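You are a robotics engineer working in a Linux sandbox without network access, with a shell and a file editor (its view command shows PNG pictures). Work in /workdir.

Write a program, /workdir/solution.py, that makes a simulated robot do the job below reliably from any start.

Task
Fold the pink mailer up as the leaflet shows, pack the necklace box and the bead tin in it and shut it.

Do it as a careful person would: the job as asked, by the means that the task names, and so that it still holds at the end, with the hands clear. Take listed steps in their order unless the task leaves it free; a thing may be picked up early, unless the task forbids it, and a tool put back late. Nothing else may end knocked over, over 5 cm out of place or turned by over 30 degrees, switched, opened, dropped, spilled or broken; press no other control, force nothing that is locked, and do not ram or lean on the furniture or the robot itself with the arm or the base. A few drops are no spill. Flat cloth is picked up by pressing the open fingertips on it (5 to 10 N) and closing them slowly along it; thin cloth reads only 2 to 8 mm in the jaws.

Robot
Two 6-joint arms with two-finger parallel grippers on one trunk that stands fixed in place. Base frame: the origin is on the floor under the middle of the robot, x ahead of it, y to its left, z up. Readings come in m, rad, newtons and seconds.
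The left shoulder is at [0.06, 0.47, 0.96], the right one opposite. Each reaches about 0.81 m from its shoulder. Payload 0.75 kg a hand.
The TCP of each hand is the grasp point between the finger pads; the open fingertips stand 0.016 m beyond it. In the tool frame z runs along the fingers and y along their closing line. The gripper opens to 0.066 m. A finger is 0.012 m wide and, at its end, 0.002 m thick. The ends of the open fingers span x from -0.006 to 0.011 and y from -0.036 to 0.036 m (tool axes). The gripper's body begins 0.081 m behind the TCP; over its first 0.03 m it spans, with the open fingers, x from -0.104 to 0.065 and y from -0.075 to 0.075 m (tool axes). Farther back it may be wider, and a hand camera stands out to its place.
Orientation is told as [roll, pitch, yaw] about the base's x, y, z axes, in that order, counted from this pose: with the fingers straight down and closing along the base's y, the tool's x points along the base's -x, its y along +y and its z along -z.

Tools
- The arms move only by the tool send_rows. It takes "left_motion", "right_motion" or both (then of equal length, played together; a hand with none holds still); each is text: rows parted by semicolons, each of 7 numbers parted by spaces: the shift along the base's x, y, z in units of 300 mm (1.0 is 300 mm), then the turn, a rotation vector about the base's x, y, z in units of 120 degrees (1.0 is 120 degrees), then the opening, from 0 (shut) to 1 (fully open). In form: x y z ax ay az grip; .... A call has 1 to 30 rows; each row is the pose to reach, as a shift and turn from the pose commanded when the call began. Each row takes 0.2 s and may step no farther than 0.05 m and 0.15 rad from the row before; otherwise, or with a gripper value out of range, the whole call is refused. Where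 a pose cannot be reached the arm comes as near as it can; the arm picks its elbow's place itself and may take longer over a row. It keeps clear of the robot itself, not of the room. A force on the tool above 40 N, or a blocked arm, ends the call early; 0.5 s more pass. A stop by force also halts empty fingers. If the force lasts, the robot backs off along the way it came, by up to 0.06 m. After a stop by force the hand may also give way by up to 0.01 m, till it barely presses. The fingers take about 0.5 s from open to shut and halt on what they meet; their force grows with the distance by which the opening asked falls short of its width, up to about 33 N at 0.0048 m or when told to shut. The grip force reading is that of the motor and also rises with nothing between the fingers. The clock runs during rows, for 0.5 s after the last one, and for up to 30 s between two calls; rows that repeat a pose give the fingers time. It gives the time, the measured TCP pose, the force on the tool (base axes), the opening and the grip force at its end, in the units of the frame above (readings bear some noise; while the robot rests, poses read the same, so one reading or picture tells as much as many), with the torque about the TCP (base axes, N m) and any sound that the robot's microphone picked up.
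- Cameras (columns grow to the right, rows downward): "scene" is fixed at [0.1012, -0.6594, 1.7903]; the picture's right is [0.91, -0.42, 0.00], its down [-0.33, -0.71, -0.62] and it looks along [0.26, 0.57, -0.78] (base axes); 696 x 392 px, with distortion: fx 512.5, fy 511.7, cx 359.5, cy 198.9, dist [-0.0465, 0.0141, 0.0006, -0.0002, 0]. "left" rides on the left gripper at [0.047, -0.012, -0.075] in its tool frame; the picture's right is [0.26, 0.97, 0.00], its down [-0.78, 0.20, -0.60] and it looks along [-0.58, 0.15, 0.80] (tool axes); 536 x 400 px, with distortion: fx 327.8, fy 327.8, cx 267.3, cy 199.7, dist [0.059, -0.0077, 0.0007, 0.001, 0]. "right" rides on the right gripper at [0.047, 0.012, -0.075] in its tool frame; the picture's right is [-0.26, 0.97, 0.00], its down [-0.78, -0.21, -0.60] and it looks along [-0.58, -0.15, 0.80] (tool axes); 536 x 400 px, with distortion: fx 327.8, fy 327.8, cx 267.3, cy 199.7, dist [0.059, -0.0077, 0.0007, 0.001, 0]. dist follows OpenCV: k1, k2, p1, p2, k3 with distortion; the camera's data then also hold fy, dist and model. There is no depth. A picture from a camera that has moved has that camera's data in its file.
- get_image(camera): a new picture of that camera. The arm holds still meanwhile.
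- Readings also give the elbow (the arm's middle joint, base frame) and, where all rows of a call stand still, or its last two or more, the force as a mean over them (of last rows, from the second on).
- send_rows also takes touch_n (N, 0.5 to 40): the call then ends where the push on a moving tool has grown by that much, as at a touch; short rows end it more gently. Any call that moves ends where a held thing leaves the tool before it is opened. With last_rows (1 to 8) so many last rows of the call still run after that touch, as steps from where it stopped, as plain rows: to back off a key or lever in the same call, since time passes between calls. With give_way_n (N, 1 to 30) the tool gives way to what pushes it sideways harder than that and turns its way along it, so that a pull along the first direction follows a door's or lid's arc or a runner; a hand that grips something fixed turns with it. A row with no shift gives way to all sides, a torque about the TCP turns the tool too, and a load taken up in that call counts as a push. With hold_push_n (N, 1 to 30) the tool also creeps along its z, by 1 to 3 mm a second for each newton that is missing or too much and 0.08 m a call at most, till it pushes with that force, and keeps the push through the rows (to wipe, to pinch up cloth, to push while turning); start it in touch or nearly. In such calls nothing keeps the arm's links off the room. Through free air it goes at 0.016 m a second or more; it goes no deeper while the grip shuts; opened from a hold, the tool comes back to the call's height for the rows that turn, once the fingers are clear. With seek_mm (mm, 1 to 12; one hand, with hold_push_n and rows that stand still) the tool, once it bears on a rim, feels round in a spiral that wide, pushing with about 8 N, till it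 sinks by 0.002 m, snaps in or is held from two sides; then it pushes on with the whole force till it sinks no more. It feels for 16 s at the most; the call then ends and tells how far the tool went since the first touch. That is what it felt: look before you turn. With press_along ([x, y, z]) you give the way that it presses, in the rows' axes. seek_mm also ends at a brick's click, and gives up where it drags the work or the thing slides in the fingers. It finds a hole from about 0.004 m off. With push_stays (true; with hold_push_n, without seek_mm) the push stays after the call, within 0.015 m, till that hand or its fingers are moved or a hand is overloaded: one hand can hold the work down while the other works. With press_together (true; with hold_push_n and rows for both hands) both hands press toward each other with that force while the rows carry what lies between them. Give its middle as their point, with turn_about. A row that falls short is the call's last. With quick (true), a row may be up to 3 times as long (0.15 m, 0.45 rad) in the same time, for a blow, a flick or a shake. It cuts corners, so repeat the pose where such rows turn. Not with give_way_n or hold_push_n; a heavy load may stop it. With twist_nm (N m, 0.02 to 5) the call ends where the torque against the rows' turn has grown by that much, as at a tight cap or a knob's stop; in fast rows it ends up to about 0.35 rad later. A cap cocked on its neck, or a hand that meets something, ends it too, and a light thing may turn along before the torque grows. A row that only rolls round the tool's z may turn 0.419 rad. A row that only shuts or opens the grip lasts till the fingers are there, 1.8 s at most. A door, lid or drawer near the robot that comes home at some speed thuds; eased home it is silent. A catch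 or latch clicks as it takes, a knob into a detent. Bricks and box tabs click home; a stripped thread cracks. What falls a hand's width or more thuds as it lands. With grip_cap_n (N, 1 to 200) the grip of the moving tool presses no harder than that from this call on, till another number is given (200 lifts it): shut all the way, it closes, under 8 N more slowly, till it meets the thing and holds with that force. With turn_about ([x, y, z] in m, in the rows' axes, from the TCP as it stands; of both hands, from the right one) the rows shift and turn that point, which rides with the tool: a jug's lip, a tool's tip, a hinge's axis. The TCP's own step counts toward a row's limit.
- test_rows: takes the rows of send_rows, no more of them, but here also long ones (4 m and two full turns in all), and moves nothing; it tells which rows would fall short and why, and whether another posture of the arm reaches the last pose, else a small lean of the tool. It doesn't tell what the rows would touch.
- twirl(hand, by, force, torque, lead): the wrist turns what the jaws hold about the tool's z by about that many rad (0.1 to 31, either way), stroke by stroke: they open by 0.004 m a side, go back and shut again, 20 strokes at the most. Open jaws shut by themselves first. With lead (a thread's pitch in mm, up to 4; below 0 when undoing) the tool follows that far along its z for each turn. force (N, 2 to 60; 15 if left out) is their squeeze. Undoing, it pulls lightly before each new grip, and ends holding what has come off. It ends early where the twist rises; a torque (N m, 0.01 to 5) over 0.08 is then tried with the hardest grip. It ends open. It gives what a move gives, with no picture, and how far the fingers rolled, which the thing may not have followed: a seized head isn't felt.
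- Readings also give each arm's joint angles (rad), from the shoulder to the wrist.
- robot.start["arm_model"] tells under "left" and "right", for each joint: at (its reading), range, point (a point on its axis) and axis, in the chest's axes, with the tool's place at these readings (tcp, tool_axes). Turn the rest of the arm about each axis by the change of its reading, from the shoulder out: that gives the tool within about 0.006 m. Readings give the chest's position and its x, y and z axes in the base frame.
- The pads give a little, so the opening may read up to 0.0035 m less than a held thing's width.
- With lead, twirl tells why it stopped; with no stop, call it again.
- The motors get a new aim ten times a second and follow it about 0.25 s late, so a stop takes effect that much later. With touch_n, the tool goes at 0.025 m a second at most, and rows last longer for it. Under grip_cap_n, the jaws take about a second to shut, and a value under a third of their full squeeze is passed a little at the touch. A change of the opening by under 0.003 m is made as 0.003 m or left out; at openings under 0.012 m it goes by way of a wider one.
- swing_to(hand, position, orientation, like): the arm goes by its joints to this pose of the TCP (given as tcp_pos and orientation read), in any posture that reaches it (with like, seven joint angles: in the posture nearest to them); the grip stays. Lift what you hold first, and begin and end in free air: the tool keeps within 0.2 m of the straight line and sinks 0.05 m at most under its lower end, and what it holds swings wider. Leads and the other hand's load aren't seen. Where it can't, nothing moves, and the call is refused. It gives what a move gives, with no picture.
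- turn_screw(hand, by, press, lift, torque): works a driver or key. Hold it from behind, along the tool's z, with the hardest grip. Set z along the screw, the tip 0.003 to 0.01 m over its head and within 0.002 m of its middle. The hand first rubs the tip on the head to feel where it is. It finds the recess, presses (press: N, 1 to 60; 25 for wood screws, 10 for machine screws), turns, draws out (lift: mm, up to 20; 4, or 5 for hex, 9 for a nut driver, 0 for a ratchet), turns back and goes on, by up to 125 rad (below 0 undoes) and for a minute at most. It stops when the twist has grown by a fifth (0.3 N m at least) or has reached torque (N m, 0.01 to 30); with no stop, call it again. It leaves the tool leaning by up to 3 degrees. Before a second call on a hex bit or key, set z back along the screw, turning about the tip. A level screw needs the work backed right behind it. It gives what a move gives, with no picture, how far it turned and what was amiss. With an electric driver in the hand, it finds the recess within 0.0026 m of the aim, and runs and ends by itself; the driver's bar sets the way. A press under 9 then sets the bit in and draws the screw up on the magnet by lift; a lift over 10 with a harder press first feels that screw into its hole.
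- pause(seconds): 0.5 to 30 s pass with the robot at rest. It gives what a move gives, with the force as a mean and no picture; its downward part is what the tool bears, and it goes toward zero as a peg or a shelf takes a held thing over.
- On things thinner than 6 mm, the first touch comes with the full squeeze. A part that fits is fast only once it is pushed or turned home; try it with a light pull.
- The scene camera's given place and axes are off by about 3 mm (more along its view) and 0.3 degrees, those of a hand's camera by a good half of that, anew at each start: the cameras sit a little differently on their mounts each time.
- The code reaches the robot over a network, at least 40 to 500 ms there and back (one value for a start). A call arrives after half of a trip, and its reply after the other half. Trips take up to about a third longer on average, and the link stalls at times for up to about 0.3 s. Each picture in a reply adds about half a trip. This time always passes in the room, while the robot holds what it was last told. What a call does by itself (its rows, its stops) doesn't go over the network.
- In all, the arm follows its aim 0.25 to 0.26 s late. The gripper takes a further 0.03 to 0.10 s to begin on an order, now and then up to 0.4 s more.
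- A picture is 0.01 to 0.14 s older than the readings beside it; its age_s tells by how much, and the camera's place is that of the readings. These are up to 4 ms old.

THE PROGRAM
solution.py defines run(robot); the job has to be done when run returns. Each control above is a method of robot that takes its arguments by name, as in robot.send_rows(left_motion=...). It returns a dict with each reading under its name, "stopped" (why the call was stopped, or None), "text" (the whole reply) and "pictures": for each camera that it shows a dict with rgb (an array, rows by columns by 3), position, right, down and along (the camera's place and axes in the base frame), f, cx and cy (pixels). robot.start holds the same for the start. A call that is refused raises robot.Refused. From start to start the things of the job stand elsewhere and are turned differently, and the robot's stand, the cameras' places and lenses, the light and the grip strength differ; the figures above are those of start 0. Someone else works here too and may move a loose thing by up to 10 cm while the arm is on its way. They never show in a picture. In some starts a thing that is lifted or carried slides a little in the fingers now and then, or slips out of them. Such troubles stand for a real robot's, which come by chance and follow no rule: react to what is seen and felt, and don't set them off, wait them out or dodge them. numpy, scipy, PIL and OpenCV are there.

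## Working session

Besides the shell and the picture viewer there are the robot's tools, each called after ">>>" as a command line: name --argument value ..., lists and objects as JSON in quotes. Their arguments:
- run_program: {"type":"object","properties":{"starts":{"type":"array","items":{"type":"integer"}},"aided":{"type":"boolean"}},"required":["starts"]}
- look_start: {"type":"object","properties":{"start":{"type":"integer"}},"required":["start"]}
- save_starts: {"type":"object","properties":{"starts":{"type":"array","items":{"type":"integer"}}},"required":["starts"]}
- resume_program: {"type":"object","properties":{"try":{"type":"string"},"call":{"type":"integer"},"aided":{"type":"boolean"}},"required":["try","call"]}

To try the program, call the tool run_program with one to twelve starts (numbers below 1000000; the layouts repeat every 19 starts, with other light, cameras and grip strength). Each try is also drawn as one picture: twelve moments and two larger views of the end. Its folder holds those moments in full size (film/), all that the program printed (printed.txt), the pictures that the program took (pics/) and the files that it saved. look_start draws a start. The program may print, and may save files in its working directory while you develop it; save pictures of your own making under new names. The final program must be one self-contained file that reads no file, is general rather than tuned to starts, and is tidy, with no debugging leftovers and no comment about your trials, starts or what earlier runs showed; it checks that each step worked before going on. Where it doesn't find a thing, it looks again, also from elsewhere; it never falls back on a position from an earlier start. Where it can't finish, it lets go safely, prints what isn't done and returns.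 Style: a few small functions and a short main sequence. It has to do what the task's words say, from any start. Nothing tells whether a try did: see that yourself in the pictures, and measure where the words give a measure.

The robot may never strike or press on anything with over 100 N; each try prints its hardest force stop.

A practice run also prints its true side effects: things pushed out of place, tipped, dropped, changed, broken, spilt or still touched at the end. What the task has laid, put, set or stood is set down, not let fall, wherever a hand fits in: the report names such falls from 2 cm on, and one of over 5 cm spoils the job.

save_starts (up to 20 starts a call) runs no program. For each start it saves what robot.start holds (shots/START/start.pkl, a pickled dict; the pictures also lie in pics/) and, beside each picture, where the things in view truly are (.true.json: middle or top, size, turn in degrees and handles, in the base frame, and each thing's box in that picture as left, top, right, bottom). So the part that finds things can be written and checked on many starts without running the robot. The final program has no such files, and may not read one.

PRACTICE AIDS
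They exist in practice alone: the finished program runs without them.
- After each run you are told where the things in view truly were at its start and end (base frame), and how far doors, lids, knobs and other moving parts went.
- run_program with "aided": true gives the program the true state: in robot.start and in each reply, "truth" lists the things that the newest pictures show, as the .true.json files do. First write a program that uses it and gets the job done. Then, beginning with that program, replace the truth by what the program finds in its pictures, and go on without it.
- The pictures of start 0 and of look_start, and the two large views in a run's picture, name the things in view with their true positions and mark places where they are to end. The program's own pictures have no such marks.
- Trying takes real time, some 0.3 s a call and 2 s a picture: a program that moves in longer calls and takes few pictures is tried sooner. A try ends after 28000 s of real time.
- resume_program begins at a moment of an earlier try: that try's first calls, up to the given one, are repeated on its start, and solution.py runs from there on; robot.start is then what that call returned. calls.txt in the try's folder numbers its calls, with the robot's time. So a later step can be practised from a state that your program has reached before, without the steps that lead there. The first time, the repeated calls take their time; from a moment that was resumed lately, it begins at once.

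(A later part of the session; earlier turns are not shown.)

```bash
cd /workdir; cat src/p3_sight.py src/p4_bench.py | head -c 29500
```

```text
# ------------------------------------------------------------------ seeing
# The mailer's state is one vector: x, y and yaw of its base, then the angle of each crease.

def camera_pose(pic):
    u, _, vt = np.linalg.svd(np.array([pic["right"], pic["down"], pic["along"]]).T)
    return frame(u @ vt, np.array(pic["position"]) * 1e3)


def project(lens, X):
    z = np.maximum(X[..., 2], 1.0)
    x, y = X[..., 0] / z, X[..., 1] / z
    k1, k2, p1, p2, k3 = lens["dist"]
    r2 = np.minimum(x * x + y * y, 2)
    d = 1 + r2 * (k1 + r2 * (k2 + r2 * k3))
    return np.stack([lens["f"] * (x * d + 2 * p1 * x * y + p2 * (r2 + 2 * x * x)) + lens["cx"],
                     lens["fy"] * (y * d + p1 * (r2 + 2 * y * y) + 2 * p2 * x * y) + lens["cy"]], -1)


def sample(image, pixels):
    """The image at these (fractional) pixels; zero beyond its border."""
    grid = pixels.reshape(len(pixels), -1, 2).astype(np.float32)
    return cv2.remap(image, grid, None, cv2.INTER_LINEAR).reshape(pixels.shape[:-1] + image.shape[2:])


def open_sight(arm, lens, camera, gap):
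    """An image that is 1 where neither the arm's own fingers nor the other arm stand in the camera's way."""
    sight = np.ones(lens["rgb"].shape[:2], np.float32)
    fingers = [apply(inv(arm.mount), finger_points(side, gap)) for side in (1, -1)]
    for X in fingers + [apply(inv(camera), P) for P in arm.other.parts()]:
        if (X[:, 2] > 8).any():
            hull = cv2.convexHull(project(lens, X[X[:, 2] > 8]).astype(np.int32))
            cv2.fillConvexPoly(sight, hull, 0)
    return cv2.erode(sight, np.ones((15, 15), np.uint8), borderValue=0)


def edge_model(step=6):
    """Points along the outlines: their panel, their place, the way into the card, and the crease they lie on, if any."""
    rows = []
    for name, outline, solid in [(name, PANELS[name][2], 1) for name in PANELS] + [("base", slot, -1) for slot in SLOTS]:
        P = np.array(outline, np.float32)
        sense = solid * np.sign(cv2.contourArea(P, True))
        for a, b in zip(P, np.roll(P, -1, 0)):
            n, d = int(np.linalg.norm(b - a) / step + 0.3), unit(b - a)
            on = [k for k, crease in enumerate(CREASES) for parent, out, line in [PANELS[crease]]
                  if name in (crease, parent) and np.abs((np.array([a, b]) - line[0]) @ out).max() < 0.5]
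            rows += [(list(PANELS).index(name), *(a + (k + 0.5) / n * (b - a)), 0, -sense * d[1], sense * d[0], 0, (on + [-1])[0])
                     for k in range(n)]
    rows = np.array(rows)
    return rows[:, 0].astype(int), rows[:, 1:4], rows[:, 4:7], rows[:, 7].astype(int)


def panel_map():
    """The flat blank as an image of panel numbers."""
    image = np.full((600, 700), 255, np.uint8)
    for k, (_, _, outline) in enumerate(PANELS.values()):
        cv2.fillPoly(image, [np.rint(np.array(outline) + 300).astype(np.int32)], k)
    return image


EDGE_PANEL, EDGE_AT, EDGE_INWARD, EDGE_CREASE = edge_model()
PANEL_MAP = panel_map()


def panel_poses(state):
    return on_table(*state[:3]) @ np.array(list(panel_frames(dict(zip(CREASES, state[3:]))).values()))


def carried(T, panel, P):
    """Each point moved by the pose of its panel."""
    T = np.take(T, panel, -3)
    return (T[..., :3, :3] * P[:, None]).sum(-1) + T[..., :3, 3]


def walled_in(state):
    """The edge points that a rolled side wall hides or blurs: those of its ears, its inner wall and its slots."""
    fold, hidden = dict(zip(CREASES, state[3:])), np.zeros(len(EDGE_AT), bool)
    for side in (LEFT, RIGHT):
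        outer, top, inner = strip_fold(side, 0, 0)
        if fold[outer] > 75 and fold[top] + fold[inner] > 160:
            panels = [list(PANELS).index(name) for name in ("base", inner, ear_of(BACK, side), ear_of(FRONT, side))]
            hidden |= np.isin(EDGE_PANEL, panels) & (EDGE_AT[:, 1] * side > 0)
    return hidden


def edges_in_sight(T, state, lens, sight, grazing=0.1):
    """For panel poses in the camera's frame: panel, place, pixel and outward normal of the edge points that show."""
    eyes = inv(T)[:, :3, 3]
    P = EDGE_AT + np.outer(eyes[EDGE_PANEL, 2] > CARD / 2, CARD * UP)
    ray = eyes[EDGE_PANEL] - P
    ridge = -np.sign(ray[:, 2]) * state[3:][EDGE_CREASE] > 25
    ok = (np.abs(ray[:, 2]) > grazing * np.linalg.norm(ray, axis=1)) & np.where(EDGE_CREASE < 0, ~walled_in(state), ridge)
    X = carried(T, EDGE_PANEL, P)
    pixel = project(lens, X)
    ok &= (X[:, 2] > 30) & (sample(sight, pixel) > 0.99)
    panel, P, inward, pixel = EDGE_PANEL[ok], P[ok], EDGE_INWARD[ok], pixel[ok]
    inside = carried(T, panel, P + 2.5 * inward)
    rays = apply(inv(T), inside) - eyes[:, None]
    share = (CARD / 2 - eyes[:, 2:]) / (rays[..., 2] + 1e-9)
    u, v = np.moveaxis(np.clip(eyes[:, None, :2] + share[..., None] * rays[..., :2] + 300.5, 0, (699, 599)).astype(int), -1, 0)
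    ok = ~((share > 0) & (share < 0.997) & (PANEL_MAP[v, u] == np.arange(len(T))[:, None])).any(0)
    normal = (project(lens, carried(T, panel, P + np.cross(inward, UP))) - pixel) @ [[0, 1], [-1, 0]]
    normal *= np.sign(((pixel - project(lens, inside)) * normal).sum(1))[:, None] / (np.linalg.norm(normal, axis=1)[:, None] + 1e-9)
    return panel[ok], P[ok], pixel[ok], normal[ok]


def slopes(nudged, edges, lens):
    """How far each edge point moves along its normal in each of a stack of slightly changed panel poses."""
    panel, P, pixel, normal = edges
    return ((project(lens, carried(nudged, panel, P)) - pixel) * normal).sum(-1).T


class View:
    """A picture from a hand camera, with what is needed to lay models over it."""

    def __init__(self, arm):
        self.arm, self.lens = arm, arm.robot.get_image(camera=arm.name)["pictures"][arm.name]
        self.q = joints_for(arm.side, camera_pose(self.lens) @ inv(arm.mount))
        self.camera = forward(arm.side, self.q + arm.offset) @ arm.mount
        self.sight = open_sight(arm, self.lens, self.camera, arm.gap)
        self.prepare()

    def prepare(self):
        rgb = cv2.GaussianBlur(self.lens["rgb"].astype(np.float32), (0, 0), 0.7)
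        self.logs = np.log(rgb + 14)
        r, g, b = np.moveaxis(self.logs, -1, 0)
        glare = np.clip((262 - rgb[..., 1]) / 90, 0.15, 1)
        blown, lit = np.clip((rgb.min(-1) - 228) / 20, 0, 0.8), np.clip((rgb[..., 0] - 24) / 22, 0, 1)
        pink = np.clip(np.minimum(r + b - 2 * g, 2.5 * (r - g)) / glare / 0.3, blown, 1)
        self.pink, self.tones = pink * lit, np.dstack([(r + b - 2 * g) / glare, (r + g + b) / 3])
        self.odds = cv2.resize((2 * pink - 1) * lit * self.sight, None, fx=0.25, fy=0.25, interpolation=cv2.INTER_AREA)

    def eye(self, trim, wobble):
        """From the base frame into the camera's, given the arm's trim and this one picture's own error."""
        return inv(forward(self.arm.side, self.q + trim[:6]) @ self.arm.mount @ frame(rot(wobble[3:]), trim[6:] + wobble[:3]))

    def cover(self, corners):
        """For each set of panel corners in the camera's frame: how much more pink than other they would cover."""
        scores, mask = [], np.zeros(self.odds.shape, np.uint8)
        for pixels in np.rint(project(self.lens, corners) * 4 - 6).astype(np.int32):
            mask[:] = 0
            for a, b in zip(CORNER_SPLIT, CORNER_SPLIT[1:]):
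                cv2.fillConvexPoly(mask, pixels[a:b], 1, shift=4)
            scores.append(float((self.odds * mask).sum()))
        return np.array(scores)

    def contrast(self, pixel, normal, along):
        """How much it looks like the card's edge at these distances along the normals."""
        at = pixel[:, None] + normal[:, None] * along[:, None]
        step = normal[:, None] * 1.2
        d = sample(self.tones, at - step) - sample(self.tones, at + step)
        strength = np.hypot(np.maximum(d[..., 0], 0), d[..., 1])
        return strength * sample(self.pink, at - 2.5 * step) * (sample(self.sight, at) > 0.99)

    def edge_offsets(self, edges, span):
        """How far along its normal each edge point finds an edge in the picture, and how clearly."""
        along = np.arange(-span - 1, span + 1.1, 0.5)
        strength = self.contrast(*edges[2:], along)
        a, b, c = strength[:, :-2], strength[:, 1:-1], strength[:, 2:]
        merit = np.tanh(b / 0.2) * ((b >= a) & (b > c)) * (1 - 0.5 * (along[1:-1] / span) ** 2)
        i, k = np.arange(len(b)), merit.argmax(1)
        a, b, c = a[i, k], b[i, k], c[i, k]
        return along[k + 1] + 0.25 * np.clip((c - a) / (2 * b - a - c + 1e-6), -1, 1), np.clip(merit[i, k], 0, 1) ** 2


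CORNERS = [np.insert(cv2.convexHull(np.array(outline, np.float32))[:, 0], 2, CARD / 2, 1) for _, _, outline in PANELS.values()]
CORNER_SPLIT = np.cumsum([0] + [len(c) for c in CORNERS])
CORNER_PANEL, CORNERS = np.repeat(np.arange(len(CORNERS)), np.diff(CORNER_SPLIT)), np.vstack(CORNERS)
STATE = 3 + len(CREASES)
TRIM_SPREAD = np.array([0.02, 0.012, 0.02, 0.05, 0.05, 0.05, 1.5, 1.5, 2.0])  # joint offsets, camera on its mount
WOBBLE_SPREAD = np.array([0.8, 0.8, 0.8, 0.004, 0.004, 0.004])


class Fit:
    """The unknowns of some views: the mailer's state, the trim of both arms, and each picture's wobble."""

    def __init__(self, views, state, spread, trim, trim_cov):
        self.views, self.prior = views, np.r_[state, trim, np.zeros(6 * len(views))]
        self.x = self.prior.copy()
        self.known = np.diag(np.r_[spread, TRIM_SPREAD, TRIM_SPREAD, np.tile(WOBBLE_SPREAD, len(views))] ** -2.0)
        self.known[STATE:STATE + 18, STATE:STATE + 18] = inv(trim_cov)
        self.cov = inv(self.known)

    def own(self, k):
        """Which unknowns place the camera of view k."""
        return np.r_[STATE + 9 * (self.views[k].arm.side < 0) + np.arange(9), STATE + 18 + 6 * k + np.arange(6)]

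    def eye(self, k, x):
        return self.views[k].eye(*np.split(x[self.own(k)], [9]))

    def cover(self, places, which):
        corners = carried(panel_poses(np.r_[0, 0, 0, self.x[3:STATE]]), CORNER_PANEL, CORNERS) - TABLE * UP
        P = apply(np.array([on_table(*place) for place in places]), corners)
        return sum(self.views[k].cover(apply(self.eye(k, self.x), P)) for k in which)

    def best_place(self, which, step, wide=1):
        """Where the mailer best covers the pink of these views, by ever finer search."""
        place = self.x[:3]
        while step > 1.5:
            places = place + lattice([-wide] * 3, [wide] * 3, 2 * wide + 1) * (step, step, step / 3)
            place, step, wide = places[self.cover(places, which).argmax()], step * 0.7, 1
        return place

    def align_views(self):
        """Puts each camera's yet unknown error into its wobble, so that all views agree on the mailer's place."""
        self.x[:3] = self.best_place(range(len(self.views)), 25, 5)
        for k in range(len(self.views)):
            eye = self.eye(k, self.x)
            D = eye @ on_table(*self.x[:3]) @ inv(on_table(*self.best_place([k], 25, 2))) @ inv(eye)
            self.x[self.own(k)[9:]] = np.r_[D[:3, 3], turn_between(np.eye(4), D)]

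    def evidence(self, x, play):
        """How well the pictures bear out each edge point in sight, and how much pink the model covers."""
        poses, found, covered = panel_poses(x), [[]], 0
        for k, view in enumerate(self.views):
            T = self.eye(k, x) @ poses
            _, _, pixel, normal = edges_in_sight(T, x[:STATE], view.lens, view.sight)
            covered += view.cover(carried(T, CORNER_PANEL, CORNERS)[None])[0]
            if len(pixel):
                apart = np.unique((pixel // 7) @ (1, 100), return_index=True)[1]
                found.append(np.tanh(view.contrast(pixel[apart], normal[apart], np.arange(-play, play + 1.0)).max(1) / 0.2))
        return np.concatenate(found), covered

    def merit(self, x):
        found, covered = self.evidence(x, 3)
        return (found - 0.45).sum() + 0.08 * covered

    def scan(self, which, values):
        """Tries these values for some of the unknowns, and takes one that fits clearly better."""
        options = np.tile(self.x, (len(values) + 1, 1))
        options[1:, which] = values
        far = np.abs(options - self.x).max(1)
        self.x = options[np.argmax([self.merit(x) for x in options] - 3 * np.tanh(far / 15))]

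    def settle(self, names):
        """Fits the place, and swings the named creases through their range."""
        self.refine((12, 7, 4))
        for axis in turn(UP, self.x[2])[:2, :2].T:
            self.scan([0, 1], self.x[:2] + np.outer(range(-24, 25, 3), axis))
        for k, name in enumerate(CREASES, 3):
            if name in names and name.endswith("outer"):
                self.scan([k, k + 1, k + 2], lattice((0, 0), (90, 90), 10)[:, [0, 1, 1]])
            if name in names:
                self.scan(k, range(-44 if name.endswith(("ear", "wing")) else 0, 113, 4))
        self.refine((7, 5, 4, 3, 3))

    def search(self, names, bar):
        """Tells whether it finds a good fit, however far the mailer and the named creases are from where they should be."""
        for far in (False, True):
            self.x = self.prior.copy()
            if far:
                self.x[:3] = self.best_place(range(len(self.views)), 25, 5)
            for _ in range(3):
                before = self.x
                self.settle(names)
                if np.abs(self.x - before).max() < 8:
                    break
            if self.trusted(bar):
                return True
        return False

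    def trusted(self, bar=0.6):
        found, covered = self.evidence(self.x, 1)
        return len(found) > 70 and found.mean() > bar and covered > 0.6 * sum(view.odds.clip(0).sum() for view in self.views)

    def refine(self, spans):
        """Draws the model's edges onto those of the pictures."""
        steps = np.sqrt(1 / np.diag(self.known)).clip(0, 1) * 0.05
        for span in spans:
            nudged = self.x + np.diag(steps)
            poses, moved = panel_poses(self.x), np.array([panel_poses(x) for x in nudged[:STATE]])
            rows = []
            for k, view in enumerate(self.views):
                eye, own = self.eye(k, self.x), self.own(k)
                edges = edges_in_sight(eye @ poses, self.x[:STATE], view.lens, view.sight)
                if len(edges[0]):
                    J = np.zeros((len(edges[0]), len(self.x)))
                    J[:, :STATE] = slopes(eye @ moved, edges, view.lens)
                    J[:, own] = slopes(np.array([self.eye(k, nudged[i]) @ poses for i in own]), edges, view.lens)
                    rows.append((J / steps, *view.edge_offsets(edges, span)))
            if not rows:
                return
            J, miss, clear = map(np.concatenate, zip(*rows))
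            change = np.zeros(len(self.x))
            for scale in span * np.array([0.8, 0.5, 0.4, 0.4]):
                agree = clear / (1 + ((miss - J @ change) / scale) ** 2) ** 2
                weighted = J.T * agree / (1.5 * scale) ** 2
                self.cov = inv(weighted @ J + self.known)
                change = self.cov @ (weighted @ miss + self.known @ (self.prior - self.x))
            self.x = self.x + change


def rectangle_marks(*sizes):
    """For each side of these rectangles: points on it, each with the direction of its normal."""
    along = np.linspace(-0.42, 0.42, 7)
    return ([[(t * a, s * b / 2, 90) for a, b in sizes for t in along] for s in (1, -1)]
            + [[(s * a / 2, t * b, 0) for a, b in sizes for t in along[::2]] for s in (1, -1)])


def circle_marks(*radii):
    return [[(*turn(UP, a)[:2, 0] * r, a) for r in radii for a in range(start, start + 90, 15)] for start in range(0, 360, 90)]


# How the top of each thing looks: edges, coloured points, the weights of log r, g and b in that colour, plain points
LOOKS = {
    BOX: (rectangle_marks((95, 50), (87, 42)), lattice((-38, -15), (38, 15), 4), (-6, 0, 6),
          [(x, y) for x in range(-36, 37, 9) for y in (-14, 14)]),
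    TIN: (circle_marks(25.5, 20.5), lattice((-12, -12), (12, 12), 4), (-5, 5, 0), []),
    BOARD: (rectangle_marks((188, 128)), lattice((-80, -52), (80, 52), 5), (-4, 0, 4), []),
}


def plan_maps(view, eye, centre, height, half, scale, tint):
    """The picture as from straight above: its edges across each of twelve directions, a colour, and where it is plain."""
    x, y = np.meshgrid(*[np.arange(-half, half + 1) * scale] * 2)
    pixels = project(view.lens, apply(eye, np.dstack([x + centre[0], y + centre[1], 0 * x + TABLE + height])))
    logs = cv2.GaussianBlur(sample(view.logs, pixels), (0, 0), 0.8)
    dy, dx = np.gradient(logs, axis=(0, 1))
    across = np.array([np.linalg.norm(dx * np.cos(a) + dy * np.sin(a), axis=2) for a in np.radians(range(0, 180, 15))])
    edges = np.tanh(np.maximum(across - 2 * np.roll(across, 6, 0), 0) / 0.1)
    maps = np.r_[edges, [np.clip(logs @ tint, -1, 1), 1 - np.tanh(across.max(0) / 0.15)]]
    return maps.astype(np.float32) * (sample(view.sight, pixels) > 0.99)


def match_thing(view, eye, name, centre, foot, radius):
    """The pose near the centre in which the thing best matches the picture, and how well, from 0 to 1."""
    def mean(points, layers, yaw):
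        corners = np.rint(np.array(points)[:, :2] @ turn(UP, yaw)[:2, :2].T / scale).astype(int) + half - n
        return sum(maps[k, y:y + 2 * n + 1, x:x + 2 * n + 1] for (x, y), k in zip(corners, layers)) / len(points)

    def score(yaw):
        edges = np.prod([0.03 + mean(side, [round((a + yaw) / 15) % 12 for _, _, a in side], yaw) for side in sides], 0) ** 0.25
        return edges * (0.3 + 0.7 * mean(coloured, repeated(12), yaw)) * (mean(plain, repeated(13), yaw) if plain else 1)

    sides, coloured, tint, plain = LOOKS[name]
    scale, turns = 3 if name == BOARD else 1, [0] if name == TIN else range(0, 180, 3)
    n, half = int(radius / scale), int((radius + np.hypot(*SIZE[name][:2]) / 2) / scale) + 2
    maps = plan_maps(view, eye, centre, foot + SIZE[name][2], half, scale, tint)
    scores = np.array([score(yaw) for yaw in turns])
    k, y, x = np.unravel_index(scores.argmax(), scores.shape)
    return on_table(centre[0] + (x - n) * scale, centre[1] + (y - n) * scale, turns[k], foot), scores.max()


# ------------------------------------------------------------------ what the robot knows

class Bench:
    """The two arms, and what is known of the mailer and the things on the table."""

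    def __init__(self, robot):
        self.robot, self.random = robot, np.random.default_rng(0)
        self.left, self.right = Arm(robot, "left"), Arm(robot, "right")
        self.left.other, self.right.other = self.right, self.left
        self.arm = {LEFT: self.left, RIGHT: self.right}
        self.lens = robot.start["pictures"]
        self.place, self.fold = np.array([380.0, 200.0, 0.0]), dict.fromkeys(CREASES, 0.0)
        self.things, self.locked, self.table_span = {}, set(), None
        self.trim, self.trim_cov = np.zeros(18), np.diag(np.tile(TRIM_SPREAD, 2) ** 2)

    @property
    def M(self):
        return on_table(*self.place)

    @property
    def state(self):
        return np.r_[self.place, list(self.fold.values())]

    def panel(self, name, fold=()):
        """The pose of a panel, if these creases had these angles."""
        return self.M @ panel_frames({**self.fold, **dict(fold)})[name]

    def obstacles(self, arm, skip=(), fold=(), above=-1):
        P = np.vstack([apply(self.M, mailer_points({**self.fold, **dict(fold)}, skip)), *arm.other.parts(),
                       *[thing_points(name, T) for name, T in self.things.items() if name not in skip]])
        return P[P[:, 2] > TABLE + above]

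    def travel(self, arm, T, grip=None, right_of_way=True):
        """Takes a hand through free air to a pose. If that fails, the other hand makes way, unless it is busy."""
        for _ in range(3):
            way = arm.route(T, self.obstacles(arm))
            if arm.reach((way[0], grip, (0, 0, 0)), *way[1:], step=36, swing=7):
                if arm.adrift:
                    with suppress(self.robot.Refused):
                        arm.swing_to(T)
                    arm.reach(T)
                return
            if right_of_way and not arm.other.push.any():
                self.step_aside(arm.other, False)
        if np.linalg.norm(arm.pose()[:3, 3] - T[:3, 3]) > 20:
            raise Unfinished(f"the {arm.name} hand cannot get to its work")

    def step_aside(self, arm, right_of_way=True):
        arm.contact = TIP
        self.travel(arm, frame(lean(-50 * arm.side, 15), (300, 100 + 330 * arm.side, 960)), 1, right_of_way)

    def approach(self, arm, T, grip, back=45):
        self.travel(arm, backed(T, back), grip)
        arm.reach(T)

    def arrive(self, arm, T, grip):
        """Takes a hand to the loose mailer, and tells whether that has stayed in its place meanwhile."""
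        self.travel(arm, T, grip)
        place, fit = self.place, self.fit([View(arm)])
        fit.refine((12, 7, 4))
        found, _ = fit.evidence(fit.x, 2)
        if found.sum() < 0.5 * len(found) or np.abs(fit.x[:3] - place).max() > 10:
            self.look(arm)
            if np.abs(self.place - place).max() > 6:
                return False
            self.travel(arm, T, grip)
        return True

    def viewpoints(self, arm, target, distance, count=70):
        T = placed(LEANS, target, (5, -0.17 * distance, distance)) @ inv(arm.mount)
        T = T[slack(joints_for(arm.side, T)) > 0.3]
        T = T[clearance(T, self.obstacles(arm)[::2], JAWS) > 40]
        effort = np.linalg.norm(joints_for(arm.side, T) - arm.q_aim, axis=1)
        some = np.argsort(effort + 3 * self.random.random(len(T)))[:count]
        return T[some], effort[some]

    def best_view(self, arm, names, seen):
        """The pose from which the camera tells most about the mailer's place and these creases, beyond what was seen."""
        def tells(camera):
            edges = edges_in_sight(inv(camera) @ poses, state, lens, open_sight(arm, lens, camera, JAWS), 0.3)
            J = slopes(inv(camera) @ nudged, edges, lens)
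            return J.T @ J * 100

        state, lens, poses = self.state, self.lens[arm.name], panel_poses(self.state)
        wanted = [0, 1, 2] + [3 + CREASES.index(name) for name in names]
        nudged = np.array([panel_poses(state + 0.1 * np.eye(len(state))[k]) for k in wanted])
        middles = [apply(self.panel(name), PANEL_POINTS[name].mean(0)) for name in ["base", *names]]
        known, options = sum((tells(view.camera) for view in seen), np.eye(len(wanted))), []
        for distance in (260, 340) if len(seen) < 2 else (320, 400):
            for T, effort in zip(*self.viewpoints(arm, np.mean(middles, 0), distance)):
                camera = T @ arm.mount
                alike = sum(short(np.linalg.norm(camera[:3, 3] - view.camera[:3, 3]), 130) for view in seen)
                options.append((np.log(np.diag(inv(known + tells(camera)))).mean() + 0.12 * effort + alike / 100, T))
        if not options:
            raise Unfinished(f"the {arm.name} hand cannot get a view of the mailer")
        return min(options, key=lambda option: option[0])[1]

    def look(self, arm, *names, views=2):
        """Measures the mailer's place and creases, above all the named ones, from as many sides as it takes."""
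        seen = []
        for count in range(1, 7):
            self.travel(arm, self.best_view(arm, names, seen), 1)
            seen.append(View(arm))
            if count >= views and self.measure(seen[-3:], names if count < 3 else CREASES, 0.82 - 0.045 * count):
                return
        raise Unfinished("the mailer is not seen clearly")

    def fit(self, views, names=()):
        play = 3 if any(self.fold.values()) else 0.1
        spread = np.r_[60, 60, 20, [0.5 if name in self.locked else 20 if name in names else play for name in CREASES]]
        return Fit(views, self.state, spread, self.trim, self.trim_cov)

    def lock(self, names):
        """Notes that these creases are held square for good."""
        self.locked.update(names)
        self.fold.update(dict.fromkeys(self.locked, 90.0))

    def measure(self, views, names, bar):
        """Tells whether the views make the mailer's state sure. A surprise has to be borne out by one more."""
        fit, before = self.fit(views, names), self.state
        if not fit.search(set(names) - self.locked, bar):
            return False
        self.adopt(fit)
        return (np.abs(self.state - before) < np.r_[30, 30, 10, [18] * len(CREASES)]).all()

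    def calibrate(self, views):
        """Fits the flat blank while the arms' trims are still unknown, and tells whether that worked."""
        fit = self.fit(views)
        fit.align_views()
        fit.refine((20, 14, 10, 7, 5, 4, 3, 3))
        if fit.trusted():
            self.adopt(fit)
        return fit.trusted()

    def adopt(self, fit):
        self.place, self.fold = fit.x[:3], dict(zip(CREASES, fit.x[3:]))
        self.lock(())
        self.set_trim(fit.x[STATE:STATE + 18], fit.cov[STATE:STATE + 18, STATE:STATE + 18])

    def set_trim(self, trim, cov):
        self.trim, self.trim_cov = trim, cov + np.diag(np.tile(TRIM_SPREAD, 2) / 60) ** 2
        self.left.set_offset(trim[:6])
        self.right.set_offset(trim[9:15])

    def touched(self, arm, height):
        """Corrects the arm's trim by a touch, at which its contact point is known to be this high."""
        h, miss = np.zeros(18), TABLE + height - arm.tip()[2]
        h[9 * (arm.side < 0):][:6] = arm.jacobian(arm.q + arm.offset)[:, 2]
        if abs(miss) < 5:
            gain = self.trim_cov @ h / (h @ self.trim_cov @ h + 0.7 ** 2)
            self.set_trim(self.trim + gain * miss, self.trim_cov - np.outer(gain, h @ self.trim_cov))

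    def ground(self, xy):
        """The height of what lies on the table at this place."""
        for T, size in [(self.M, (123, 190, CARD)), *[(self.things[k], SIZE[k]) for k in self.things if k == BOARD]]:
            if (np.abs(apply(inv(T), (*xy, TABLE))[:2]) < np.array(size[:2]) / 2).all():
                return size[2]
        return 0

    def notice(self, view, name, centre, radius):
        """Tells whether the view shows the thing near that centre, and where it most likely is. Notes its pose if sure."""
        eye, T = view.eye(self.trim[9:], np.zeros(6)), frame(p=(*centre, 0))
        for radius in (radius, 12):
            T, score = match_thing(view, eye, name, T[:2, 3], 0 if name == BOARD else self.ground(T[:2, 3]), radius)
        if score > 0.35:
            self.things[name] = T
        return score > 0.35, T[:2, 3]

    def find(self, name, *centres):
        """Looks for a thing round these places with the right hand's camera, from ever other sides, and follows up hints."""
        arm = self.right
        for attempt, centre in product(range(3), centres):
            for radius in (200 if name == BOARD else 150, 60):
                T, effort = self.viewpoints(arm, (*centre, TABLE + 25), 330 if name == BOARD or attempt % 2 else 260, 300)
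                if len(T):
                    steep = (T @ arm.mount)[:, 2, 2]
                    self.travel(arm, T[(effort + 12 * steep + 2 * attempt * self.random.random(len(T))).argmin()], 1)
                    sure, centre = self.notice(View(arm), name, centre, radius)
                    if sure:
                        return
        raise Unfinished(f"the {name} is not to be seen")

    def where(self, name):
        return self.things[name][:2, 3]


def views_all_round(w):
    """Pictures of the blank from both hands, in postures that differ widely."""
    views = []
    for arm in (w.left, w.right):
        if views:
            w.step_aside(arm.other)
        for azimuth, tilt, roll in ((0, 5, 0), (-90, 30, 90), (-90, 30, -90), (-90, 35, 0), (-30, 25, 180)):
            T = w.viewpoints(arm, apply(w.M, (30, 60 * arm.side, 0)), 290, None)[0]
            wish = lean(azimuth * arm.side, tilt, roll)
            w.travel(arm, T[np.einsum("nij,ij->n", T[:, :3, :3], wish).argmax()], 1)
            views.append(View(arm))
    return views


def survey(w):
    """Finds the blank, learns from it where the hands truly are, and finds the board with the things to pack."""
    for x, y in ((330, 220), (360, 150), (360, 300), (400, 220)):
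        w.right.swing_to(frame(lean(40, 10), (310, -200, 1030)))
        w.left.swing_to(frame(lean(0, -15), (x, y, 1030)))
        if w.calibrate([View(w.left)]) and w.calibrate(views_all_round(w)):
            break
    else:
        raise Unfinished("the blank is not to be seen")
    reach = apply(w.M, mailer_points(w.fold))[:, 0]
    w.table_span = reach.min() + 15, reach.max() + 10
    w.find(BOARD, *w.place[:2] + [(40, -390), (-30, -300), (120, -300), (0, -500)])
    w.find(BOARD, w.where(BOARD))
```

```bash
cd /workdir; cat src/p3_sight.py src/p4_bench.py | tail -c +29501
```

```text
(no output)
```

```bash
cd /workdir; sed -n 1,400p src/p5_work.py
```

```text
# ------------------------------------------------------------------ choosing how to move

def poses_of(way):
    return np.array([point[0] if isinstance(point, tuple) else point for point in way])


def way_cost(arm, way, points, gap=0):
    T = poses_of(way)
    return strain(arm.side, T, points, gap).max() + 10 * (np.diff(joints_for(arm.side, T), axis=0) ** 2).sum()


def easiest(arm, make_way, options, points, gap=0, dislike=lambda *option: 0):
    """The option whose way suits the arm best and keeps clear of the points."""
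    return min(options, key=lambda option: way_cost(arm, make_way(*option), points, gap) + dislike(*option))


def cheapest_chain(side, options, costs):
    """One pose out of each set, such that their costs and the joints' travel add up to least."""
    keep = [np.argsort(c)[:500] for c in costs]
    Q = [joints_for(side, T[k]) for T, k in zip(options, keep)]
    total, before = costs[0][keep[0]], []
    for a, b, c, k in zip(Q, Q[1:], costs[1:], keep[1:]):
        D = total[:, None] + 40 * ((a[:, None] - b) ** 2).sum(-1)
        before.append(D.argmin(0))
        total = D.min(0) + c[k]
    pick = [total.argmin()]
    for b in before[::-1]:
        pick.insert(0, b[pick[0]])
    return [T[k[i]] for T, k, i in zip(options, keep, pick)]


def astride(side, tilt, forwards, flip):
    """Fingers that close across a side wall, pointing inwards by tilt and towards the lid by forwards."""
    return turn(ACROSS, -forwards) @ lean(-90 * side, tilt, 90 * flip)


def on_card(panel, at, towards, flip):
    """The tool pose that has a panel between the fingertips, which lie at `at` and point along `towards` on the blank."""
    z, y = unit([*towards, 0]), -flip * UP
    return panel @ placed(np.array([np.cross(y, z), y, z]).T, (*at, CARD / 2), TIP)


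def slant(degrees, end, side):
    """The direction on the blank in from one side, slanting in from one end."""
    return -np.array([end * np.sin(np.radians(degrees)), side * np.cos(np.radians(degrees))])


def repeat(what, done, act, tries=4):
    """Acts until it is seen to be done."""
    for attempt in range(tries):
        if done():
            return
        act(attempt)
    if not done():
        raise Unfinished(what)


# ------------------------------------------------------------------ holding and moving the mailer

ROOM_TO_STRAY, ROOM_FOR_FINGER = 20 * ALONG, -15 * ACROSS


def has_room(w, place, outline, margin=15):
    """Whether the mailer would lie on the table there, well clear of the board."""
    P, (near, far) = apply(on_table(*place), outline), w.table_span
    to_board = (np.abs(apply(inv(w.things[BOARD]), P)) - np.array(SIZE[BOARD]) / 2)[:, :2].max(1).min()
    return to_board > margin and place[0] > near and P[:, 0].max() < far + 15 - margin


def footprint(w, spare=0):
    """The low parts of the mailer, and its right edge once more, shifted by some room to spare."""
    P = mailer_points(w.fold)
    P = P[P[:, 2] < 45][::2]
    return np.vstack([P, P[P[:, 1] < P[:, 1].min() + 5] + spare])


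def free_place(w, wish, spare=0):
    """The place nearest the wish where the mailer has room."""
    outline = footprint(w, spare)
    for offset in sorted(product(range(-30, 61, 10), range(0, 240, 5), range(-12, 13, 4)),
                         key=lambda d: np.abs(d) @ (1, 1, 15) + 2 * short(d[0], 0)):
        if has_room(w, np.add(wish, offset), outline):
            return np.add(wish, offset).astype(float)
    raise Unfinished("there is no room for the mailer")


def place_for_right_side(w):
    """Where the board keeps the mailer far to the left, it is turned towards the right arm."""
    x, y, yaw = free_place(w, (300, 130, 12), ROOM_FOR_FINGER)
    far = np.interp(y, (190, 270), (0, 1))
    return free_place(w, (x + 10 * far, y - 20 * far, yaw - 10 * far), ROOM_FOR_FINGER)


def lies_at(w, place):
    return (np.abs(w.place - place) < (13, 30, 4)).all() and has_room(w, w.place, footprint(w), 4)


def press_on(w, arm, T, grip, force):
    """Sets the fingertips on the flat card and presses it to the table, unless it has been moved."""
    arm.contact = TIP
    if w.arrive(arm, shifted(T, 60 * UP), 1):
        arm.reach((shifted(T, 10 * UP), grip), within=2, step=15)
        arm.go(shifted(T, -1 * UP), step=3)
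        arm.bear(force)
        w.touched(arm, CARD + 5 * abs(T[2, 0]))


def hold_flat(w, spot):
    def way(azimuth, tilt):
        return [w.M @ placed(lean(azimuth, tilt), (*spot, z), TIP) for z in (0, 35)]

    option = easiest(w.right, way, product((75, 90, 105), (30, 36)), w.obstacles(w.right, above=15), JAWS)
    press_on(w, w.right, way(*option)[0], 0.9, 18)


def strokes(w, at, pulls):
    """Drawn along by one point, the mailer swings in behind it like a trailer. Gives where each straight pull leaves it."""
    P = mailer_points(w.fold)
    centre = P.mean(0) * (1, 1, 0)
    spread = 1.4 * np.linalg.norm(P[P[:, 2] < 10] - centre, axis=1).mean()
    (cx, cy, _), (x, y, _) = apply(w.M, [centre, (*at, 0)])
    drawbar, pulls = complex(x - cx, y - cy), pulls @ (1, 1j)
    before = np.angle(drawbar * pulls.conj())
    after = 2 * np.arctan(np.tan(before / 2) * np.exp(-np.abs(pulls * drawbar) / (spread ** 2 + abs(drawbar) ** 2)))
    yaw = w.place[2] + np.degrees(after - before)
    origin = complex(x, y) + pulls - complex(*at) * np.exp(1j * np.radians(yaw))
    return np.c_[origin.real, origin.imag, yaw], np.abs(np.sin(after) / (np.sin(before) + 1e-9))


def best_stroke(w, place):
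    """Where to set the left fingertips, and where to draw them, to bring the mailer nearest a place."""
    arm, outline, points, options = w.left, footprint(w, ROOM_TO_STRAY), w.obstacles(w.left, above=15), []
    spots = list(product((-40, -15, 10, 35), (-70, -35, 0, 35, 70, 130, 205)))
    if w.fold["back"] < 10:
        spots += product((60, 85, 150, 200), (-60, 0, 60))
    pulls = lattice((-240, -240), (240, 240), 60)
    for at in spots:
        ends, unsteady = strokes(w, at, pulls)
        cost = np.abs(ends - place) @ (1, 0.5, 8) + 8 * unsteady
        for k in [k for k in np.argsort(cost)[:40] if has_room(w, ends[k], outline)][:1]:
            for azimuth, tilt in ((-90, 20), (-60, 20), (-75, 32)):
                A = w.M @ placed(lean(azimuth, tilt), (*at, 0), TIP)
                B = on_table(*ends[k]) @ inv(w.M) @ A
                options.append((cost[k] + strain(LEFT, A, points) + strain(LEFT, B, STAND), A, B, ends[k]))
    if not options:
        raise Unfinished("there is no room to move the mailer")
    return min(options, key=lambda option: option[0])[1:]


def drag(w, wish):
    """Slides the blank to a place with the left hand's fingertips."""
    def slide(_):
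        start, end, result = best_stroke(w, place)
        press_on(w, arm, start, 0, 11)
        if arm.push.any():
            arm.go((arm.aim, None, 4 * unit(end[:3, 3] - start[:3, 3]) - 11 * UP), end @ inv(start) @ arm.aim, step=8)
            arm.go((shifted(arm.aim, 8 * UP), None, (0, 0, 0)), shifted(arm.aim, 50 * UP))
            w.place = result
            w.look(arm, views=1)

    arm, place = w.left, free_place(w, wish, ROOM_TO_STRAY)
    repeat("the blank is not moved to its work place", lambda: lies_at(w, place), slide, 8)


def holds_wall(arm):
    return arm.push.any() and 6 < arm.gap < 12


def pinch_wall(w, side, height, folds=({},), places=()):
    """Holds the mailer by a finished side wall, with room for the folds and places that are to come."""
    def way(u, forwards, flip):
        T = w.M @ placed(astride(side, 0, forwards, flip), (u, 95 * side, height), TIP)
        return [shifted(T, (85 - height) * UP), T]

    def dislike(u, forwards, flip):
        held = inv(w.M) @ way(u, forwards, flip)[1]
        return forwards / 30 + sum(strain(side, on_table(*place) @ held, STAND) for place in places)

    def pinch(_):
        if arm.push.any():
            arm.let_go(0.45)
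            w.look(arm)
        own = [part(kind, side) for kind in ("outer", "top", "inner", "front_ear", "back_ear")]
        points = np.vstack([w.obstacles(arm, own, fold, 25) for fold in folds])
        options = product((5, -5, -15, -25), (0, 8, 16, 24, 32, 40, 50, 58), (1, -1))
        above, low = way(*easiest(arm, way, options, points, 30, dislike))
        if w.arrive(arm, above, 1):
            arm.set_grip(0.45)
            arm.reach(low, step=12)
            arm.set_grip(0)
            arm.bear(8)

    arm = w.arm[side]
    arm.contact = TIP
    repeat("the side wall is not gripped", lambda: holds_wall(arm), pinch)


def carry(w, place):
    """Slides the mailer to a place with the left hand, which holds it by its wall."""
    arm = w.left
    for _ in range(3):
        w.step_aside(w.right)
        pinch_wall(w, LEFT, 18, places=[place])
        held = inv(w.M) @ arm.aim
        arm.go((arm.aim, None, (0, 0, 0)))
        arm.reach(*[on_table(*p) @ held for p in np.linspace(w.place, place, 9)[1:]], step=12, swing=3)
        arm.bear(6)
        M = arm.pose() @ inv(held)
        w.place = np.r_[M[:2, 3], np.degrees(np.arctan2(M[1, 0], M[0, 0]))]
        w.look(w.right)
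        if holds_wall(arm) and (np.abs(w.place - place) < (25, 25, 10)).all():
            return
        w.step_aside(w.right)
        arm.let_go(0.45)
        w.look(arm)
    raise Unfinished("the mailer is not moved to its work place")


# ------------------------------------------------------------------ front and back walls

def edge_height(w, name, edge):
    return apply(panel_frames(w.fold)[name], (*edge, 0))[2]


def pry(w, arm, name, edge, lifted):
    """Lifts a flat panel with one fingertip against its edge: a little by friction, then ever more from underneath."""
    def tip_at(p, tilt, flip):
        return w.M @ placed(astride(side, tilt, 0, flip), p, fingertip(flip))

    def lifting(share, tilt, flip):
        F = panel_frames({k: share * angle for k, angle in lifted.items()})[name]
        return tip_at(apply(F, edge) + floor * UP, tilt, flip), None, -6 * (w.M @ F)[:3, :3] @ out

    out, edge, floor = np.array([*PANELS[name][1], 0]), np.array([*edge, 0]), 0
    side = out[1]
    flip, = easiest(arm, lambda flip: [lifting(0, 10, flip), lifting(1, 20, flip)], [(1,), (-1,)], w.obstacles(arm, lifted, above=5), JAWS)
    arm.contact = fingertip(flip)
    w.travel(arm, tip_at(edge + 8 * out + 35 * UP, 10, flip), 1)
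    for peak, tilt in ((0.13, 10), (0.5, 10), (1, 20)):
        arm.reach((tip_at(edge + 8 * out + 8 * UP, tilt, flip), None, (0, 0, 0)), within=1.5, step=5)
        arm.go(tip_at(edge + 6 * out - 3 * UP, tilt, flip), step=3)
        floor = arm.tip()[2] - TABLE
        flat, _, push = lifting(0, tilt, flip)
        arm.go((shifted(flat, -3 * UP), None, push), step=2)
        arm.go(shifted(flat, 4 * UP), step=0.5)
        arc = [lifting(share, tilt, flip) for share in np.linspace(0.1, peak, 5)]
        arm.go(*arc, step=3)
        arm.wait(3)
        arm.go(*arc[::-1], shifted(flat, 4 * UP), step=3)
    arm.go((tip_at(edge + 12 * out + 8 * UP, 20, flip), None, (0, 0, 0)), step=8)
    w.fold.update({k: 0.6 * short(12, angle) for k, angle in lifted.items()})
    w.look(arm, *lifted, views=1)


def grip_from_under(w, arm, name, edge, handle, flip):
    """Slides the lower fingertip under a lifted edge and closes the jaws at the handle pose."""
    def way(swivel):
        R = turn(UP, swivel) @ (inv(w.M) @ handle())[:3, :3]
        return [w.M @ placed(R, (edge[0], edge[1] + side * v, z), fingertip(flip)) for v, z in ((14, 30), (10, low), (-14, low))]

    side, low = np.sign(edge[1]), np.clip(0.35 * edge_height(w, name, edge), 4, 8)
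    outside, near, under = way(*easiest(arm, way, product((0, -9, 9, -18, 18)), w.obstacles(arm, [name], above=5), JAWS,
                                        lambda swivel: abs(swivel) / 6))
    arm.contact = fingertip(flip)
    w.travel(arm, outside, 1)
    arm.reach(near)
    arm.go(under, step=5)
    arm.contact = TIP
    arm.go((handle(), 0.15), step=4)


def raise_end_wall(w, end):
    """Folds the front or back wall far over by its left ear, so that it springs back to upright."""
    def handle(wall_angle=0, ear_angle=45):
        return on_card(w.panel(ear, {wall: wall_angle, ear: ear_angle}), (102 * end, 126), slant(35, end, LEFT), -end)

    def fold_over(attempt):
        if w.fold[wall] < 15:
            repeat(f"the {wall} wall's ear is not lifted", lambda: w.fold[ear] > 9,
                   lambda _: pry(w, arm, ear, (82 * end, 152), {ear: 42}), 4)
            grip_from_under(w, arm, ear, (98 * end, 152), handle, -end)
        else:
            w.approach(arm, handle(w.fold[wall], w.fold[ear]), 0.6)
        arm.set_grip(0)
        if arm.gap > 1:
            swing = [(25, 30), (50, 17), (75, 3), (100, -8), (120, -15), (138, -30)]
            for angles in [a for a in swing if a[0] > w.fold[wall]]:
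                arm.go(handle(*angles), step=10)
                arm.learn_lag()
            arm.go((handle(146, -42), None, -6 * UP), (handle(152, -52), None, -10 * UP), (handle(156, -56), None, -14 * UP), step=2)
            arm.wait(14)
            arm.go((handle(138, -30), None, (0, 0, 0)), handle(115, -10), handle(96, 0), handle(94, 30), step=10)
            w.fold.update({wall: 88, ear: 0, ear_of(end, RIGHT): -12})
        arm.let_go(0.7, 60)
        w.look(arm, wall, ear, ear_of(end, RIGHT))

    arm, wall, ear = w.left, WALL[end], ear_of(end, LEFT)
    repeat(f"the {wall} wall is not raised", lambda: w.fold[wall] > 72, fold_over, 3)


def sweep_ear(w, end, side):
    """Draws an ear that has sprung outwards over the flat side wall: one finger holds that down, the other closes."""
    arm, ear = w.arm[side], ear_of(end, side)
    R = max((lean(-90 * side, 40, roll) for roll in (6, -6)), key=lambda R: R[0, 1] * R[2, 1] * end)
    anchor = -np.sign(R[0, 1]) * end
    u = max(15, end * apply(panel_frames(w.fold)[ear], (106 * end, 152 * side, 0))[0] - 56) * end
    arm.contact = fingertip(anchor)
    way = [w.M @ placed(R, (u, v * side, z), arm.contact) for v, z in ((180, 35), (165, 20), (132, 12), (132, 1))]
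    w.travel(arm, way[0], 1)
    arm.reach(way[1])
    arm.go(way[2], step=10)
    arm.go(way[3], step=3)
    arm.bear(5)
    arm.go(*[(arm.aim @ frame(p=anchor * JAWS / 2 * (1 - grip) * ACROSS), grip) for grip in np.linspace(0.91, 0.27, 8)])
    arm.go((shifted(arm.aim, 8 * UP), 0.5, (0, 0, 0)), shifted(arm.aim, 40 * side * w.M[:3, 1] + 60 * UP))
    w.fold[ear] = 10.0
    w.look(arm, ear, WALL[end], views=1)


def ear_way(w, arm, end, side, first, last):
    """Poses in which the shut fingertips push on the ear's outer face: low at first, lest the wall tips in and jams it."""
    ear, options, costs = ear_of(end, side), [], []
    face = panel_points(ear, 5, 0)
    round_lid = [apply(w.panel(name), PANEL_POINTS[name][::3] + depth * UP) for name in ("lid", part("wing", side)) for depth in (6, -40, -90)]
    points = np.vstack([w.obstacles(arm, [ear], above=20), *round_lid])
    for angle in np.linspace(first, last, 17):
        E, R = w.panel(ear, {ear: angle}), w.M[:3, :3] @ LEANS
        normal, u, v = E[:3, 2], np.interp(angle, (20, 95), (80, 101)), np.interp(angle, (60, 100), (140, 136))
        T = placed(R[R[:, :, 2] @ normal > -0.1], apply(E, (u * end, v * side, 0)), TIP)
        room = slack(joints_for(arm.side, T))
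        T = T[room > min(0.05, room.max() - 0.2)]
        for _ in range(6):
            T[:, :3, 3] -= np.outer(short(finger_room(T, apply(E, face[face[:, 0] * end > u - 9])), 1), normal)
        options.append(T)
        costs.append(strain(arm.side, T, points[np.linalg.norm(points - T[0, :3, 3], axis=1) < 260]) + 2 * (1 - T[:, :3, 2] @ normal))
    return cheapest_chain(arm.side, options, costs)


def fold_ear(w, end, side):
    """Pushes an ear far in, so that it springs back to stand along the side. A back ear takes two pushes, round the wing."""
    def push(_):
        repeat(f"the {ear} is not drawn in", lambda: w.fold[ear] > 0, lambda _: sweep_ear(w, end, side))
        arm.contact = TIP
        peak = 100 if end == BACK and w.fold[ear] < 30 else 157 if w.fold[ear] < 65 else 163
        way = ear_way(w, arm, end, side, w.fold[ear] - 16, peak)
        w.approach(arm, way[0], 0)
        arm.go(*way[1:9], step=8)
        arm.learn_lag()
        arm.go(*way[9:], step=8)
        arm.wait(12)
        arm.go(*way[-2:5:-1], backed(way[6], 50), step=10)
        w.fold[ear] = 0.55 * peak
        w.look(arm, ear, WALL[end], *[part("wing", side)] * (end == BACK))

    arm, ear = w.arm[side], ear_of(end, side)
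    repeat(f"the {ear} is not folded in", lambda: w.fold[ear] > 82, push, 5)


def square_wall(w, end):
    """Pulls the front or back wall upright by its folded left ear."""
    def on_ear(angle):
        forwards = 27 + end * np.interp(angle, (w.fold[wall], 96), (-6, 6))
        at = apply(panel_frames({wall: angle, ear: 90})[ear], (94.5 * end, 130, CARD / 2))
        return w.M @ placed(astride(LEFT, 0, forwards, 1), at, TIP)

    def pull(_):
        arm.contact = TIP
        w.approach(arm, on_ear(w.fold[wall]), 0.6)
        arm.set_grip(0)
        arm.go(on_ear(96), step=4)
        arm.go(on_ear(90))
        arm.let_go(0.6, 50)
        w.fold[wall] = 88.0
        w.look(arm, wall, ear)

    arm, wall, ear = w.left, WALL[end], ear_of(end, LEFT)
    good_enough = iter((85, 84, 82, 81, 80))
    repeat(f"the {wall} wall is not upright", lambda: w.fold[wall] > next(good_enough), pull)


# ------------------------------------------------------------------ side walls

def raise_side(w, side):
    """Takes the flat strip of a side wall by its edge and swings it up, as far as the arm reaches."""
    def handle(outer_angle, bend, degrees, flip):
        return on_card(w.panel(inner, strip_fold(side, outer_angle, bend / 2)), (0, 211 * side), slant(degrees, FRONT, side), flip)

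    def way(peak, first_bend, *grasp):
        return [handle(angle, np.interp(angle, (0, 55), (first_bend, 6)), *grasp) for angle in np.linspace(0, peak, 7)]

    arm, (outer, top, inner) = w.arm[side], strip_fold(side, 0, 0)
    repeat("a side wall is not lifted", lambda: edge_height(w, inner, (0, 229 * side)) > 12,
           lambda _: pry(w, arm, inner, (0, 229 * side), strip_fold(side, 26, 12)), 4)
    option = easiest(arm, way, product((85, 74, 64), (45, 55), (0, 12, 24, 36), (1, -1)), w.obstacles(arm, [outer, top, inner], above=5),
                     dislike=lambda peak, first_bend, degrees, flip: (first_bend + degrees / 2 - peak) / 4)
    grip_from_under(w, arm, inner, (0, 229 * side), lambda: way(*option)[0], option[-1])
    arm.set_grip(0)
    if arm.gap > 1:
```

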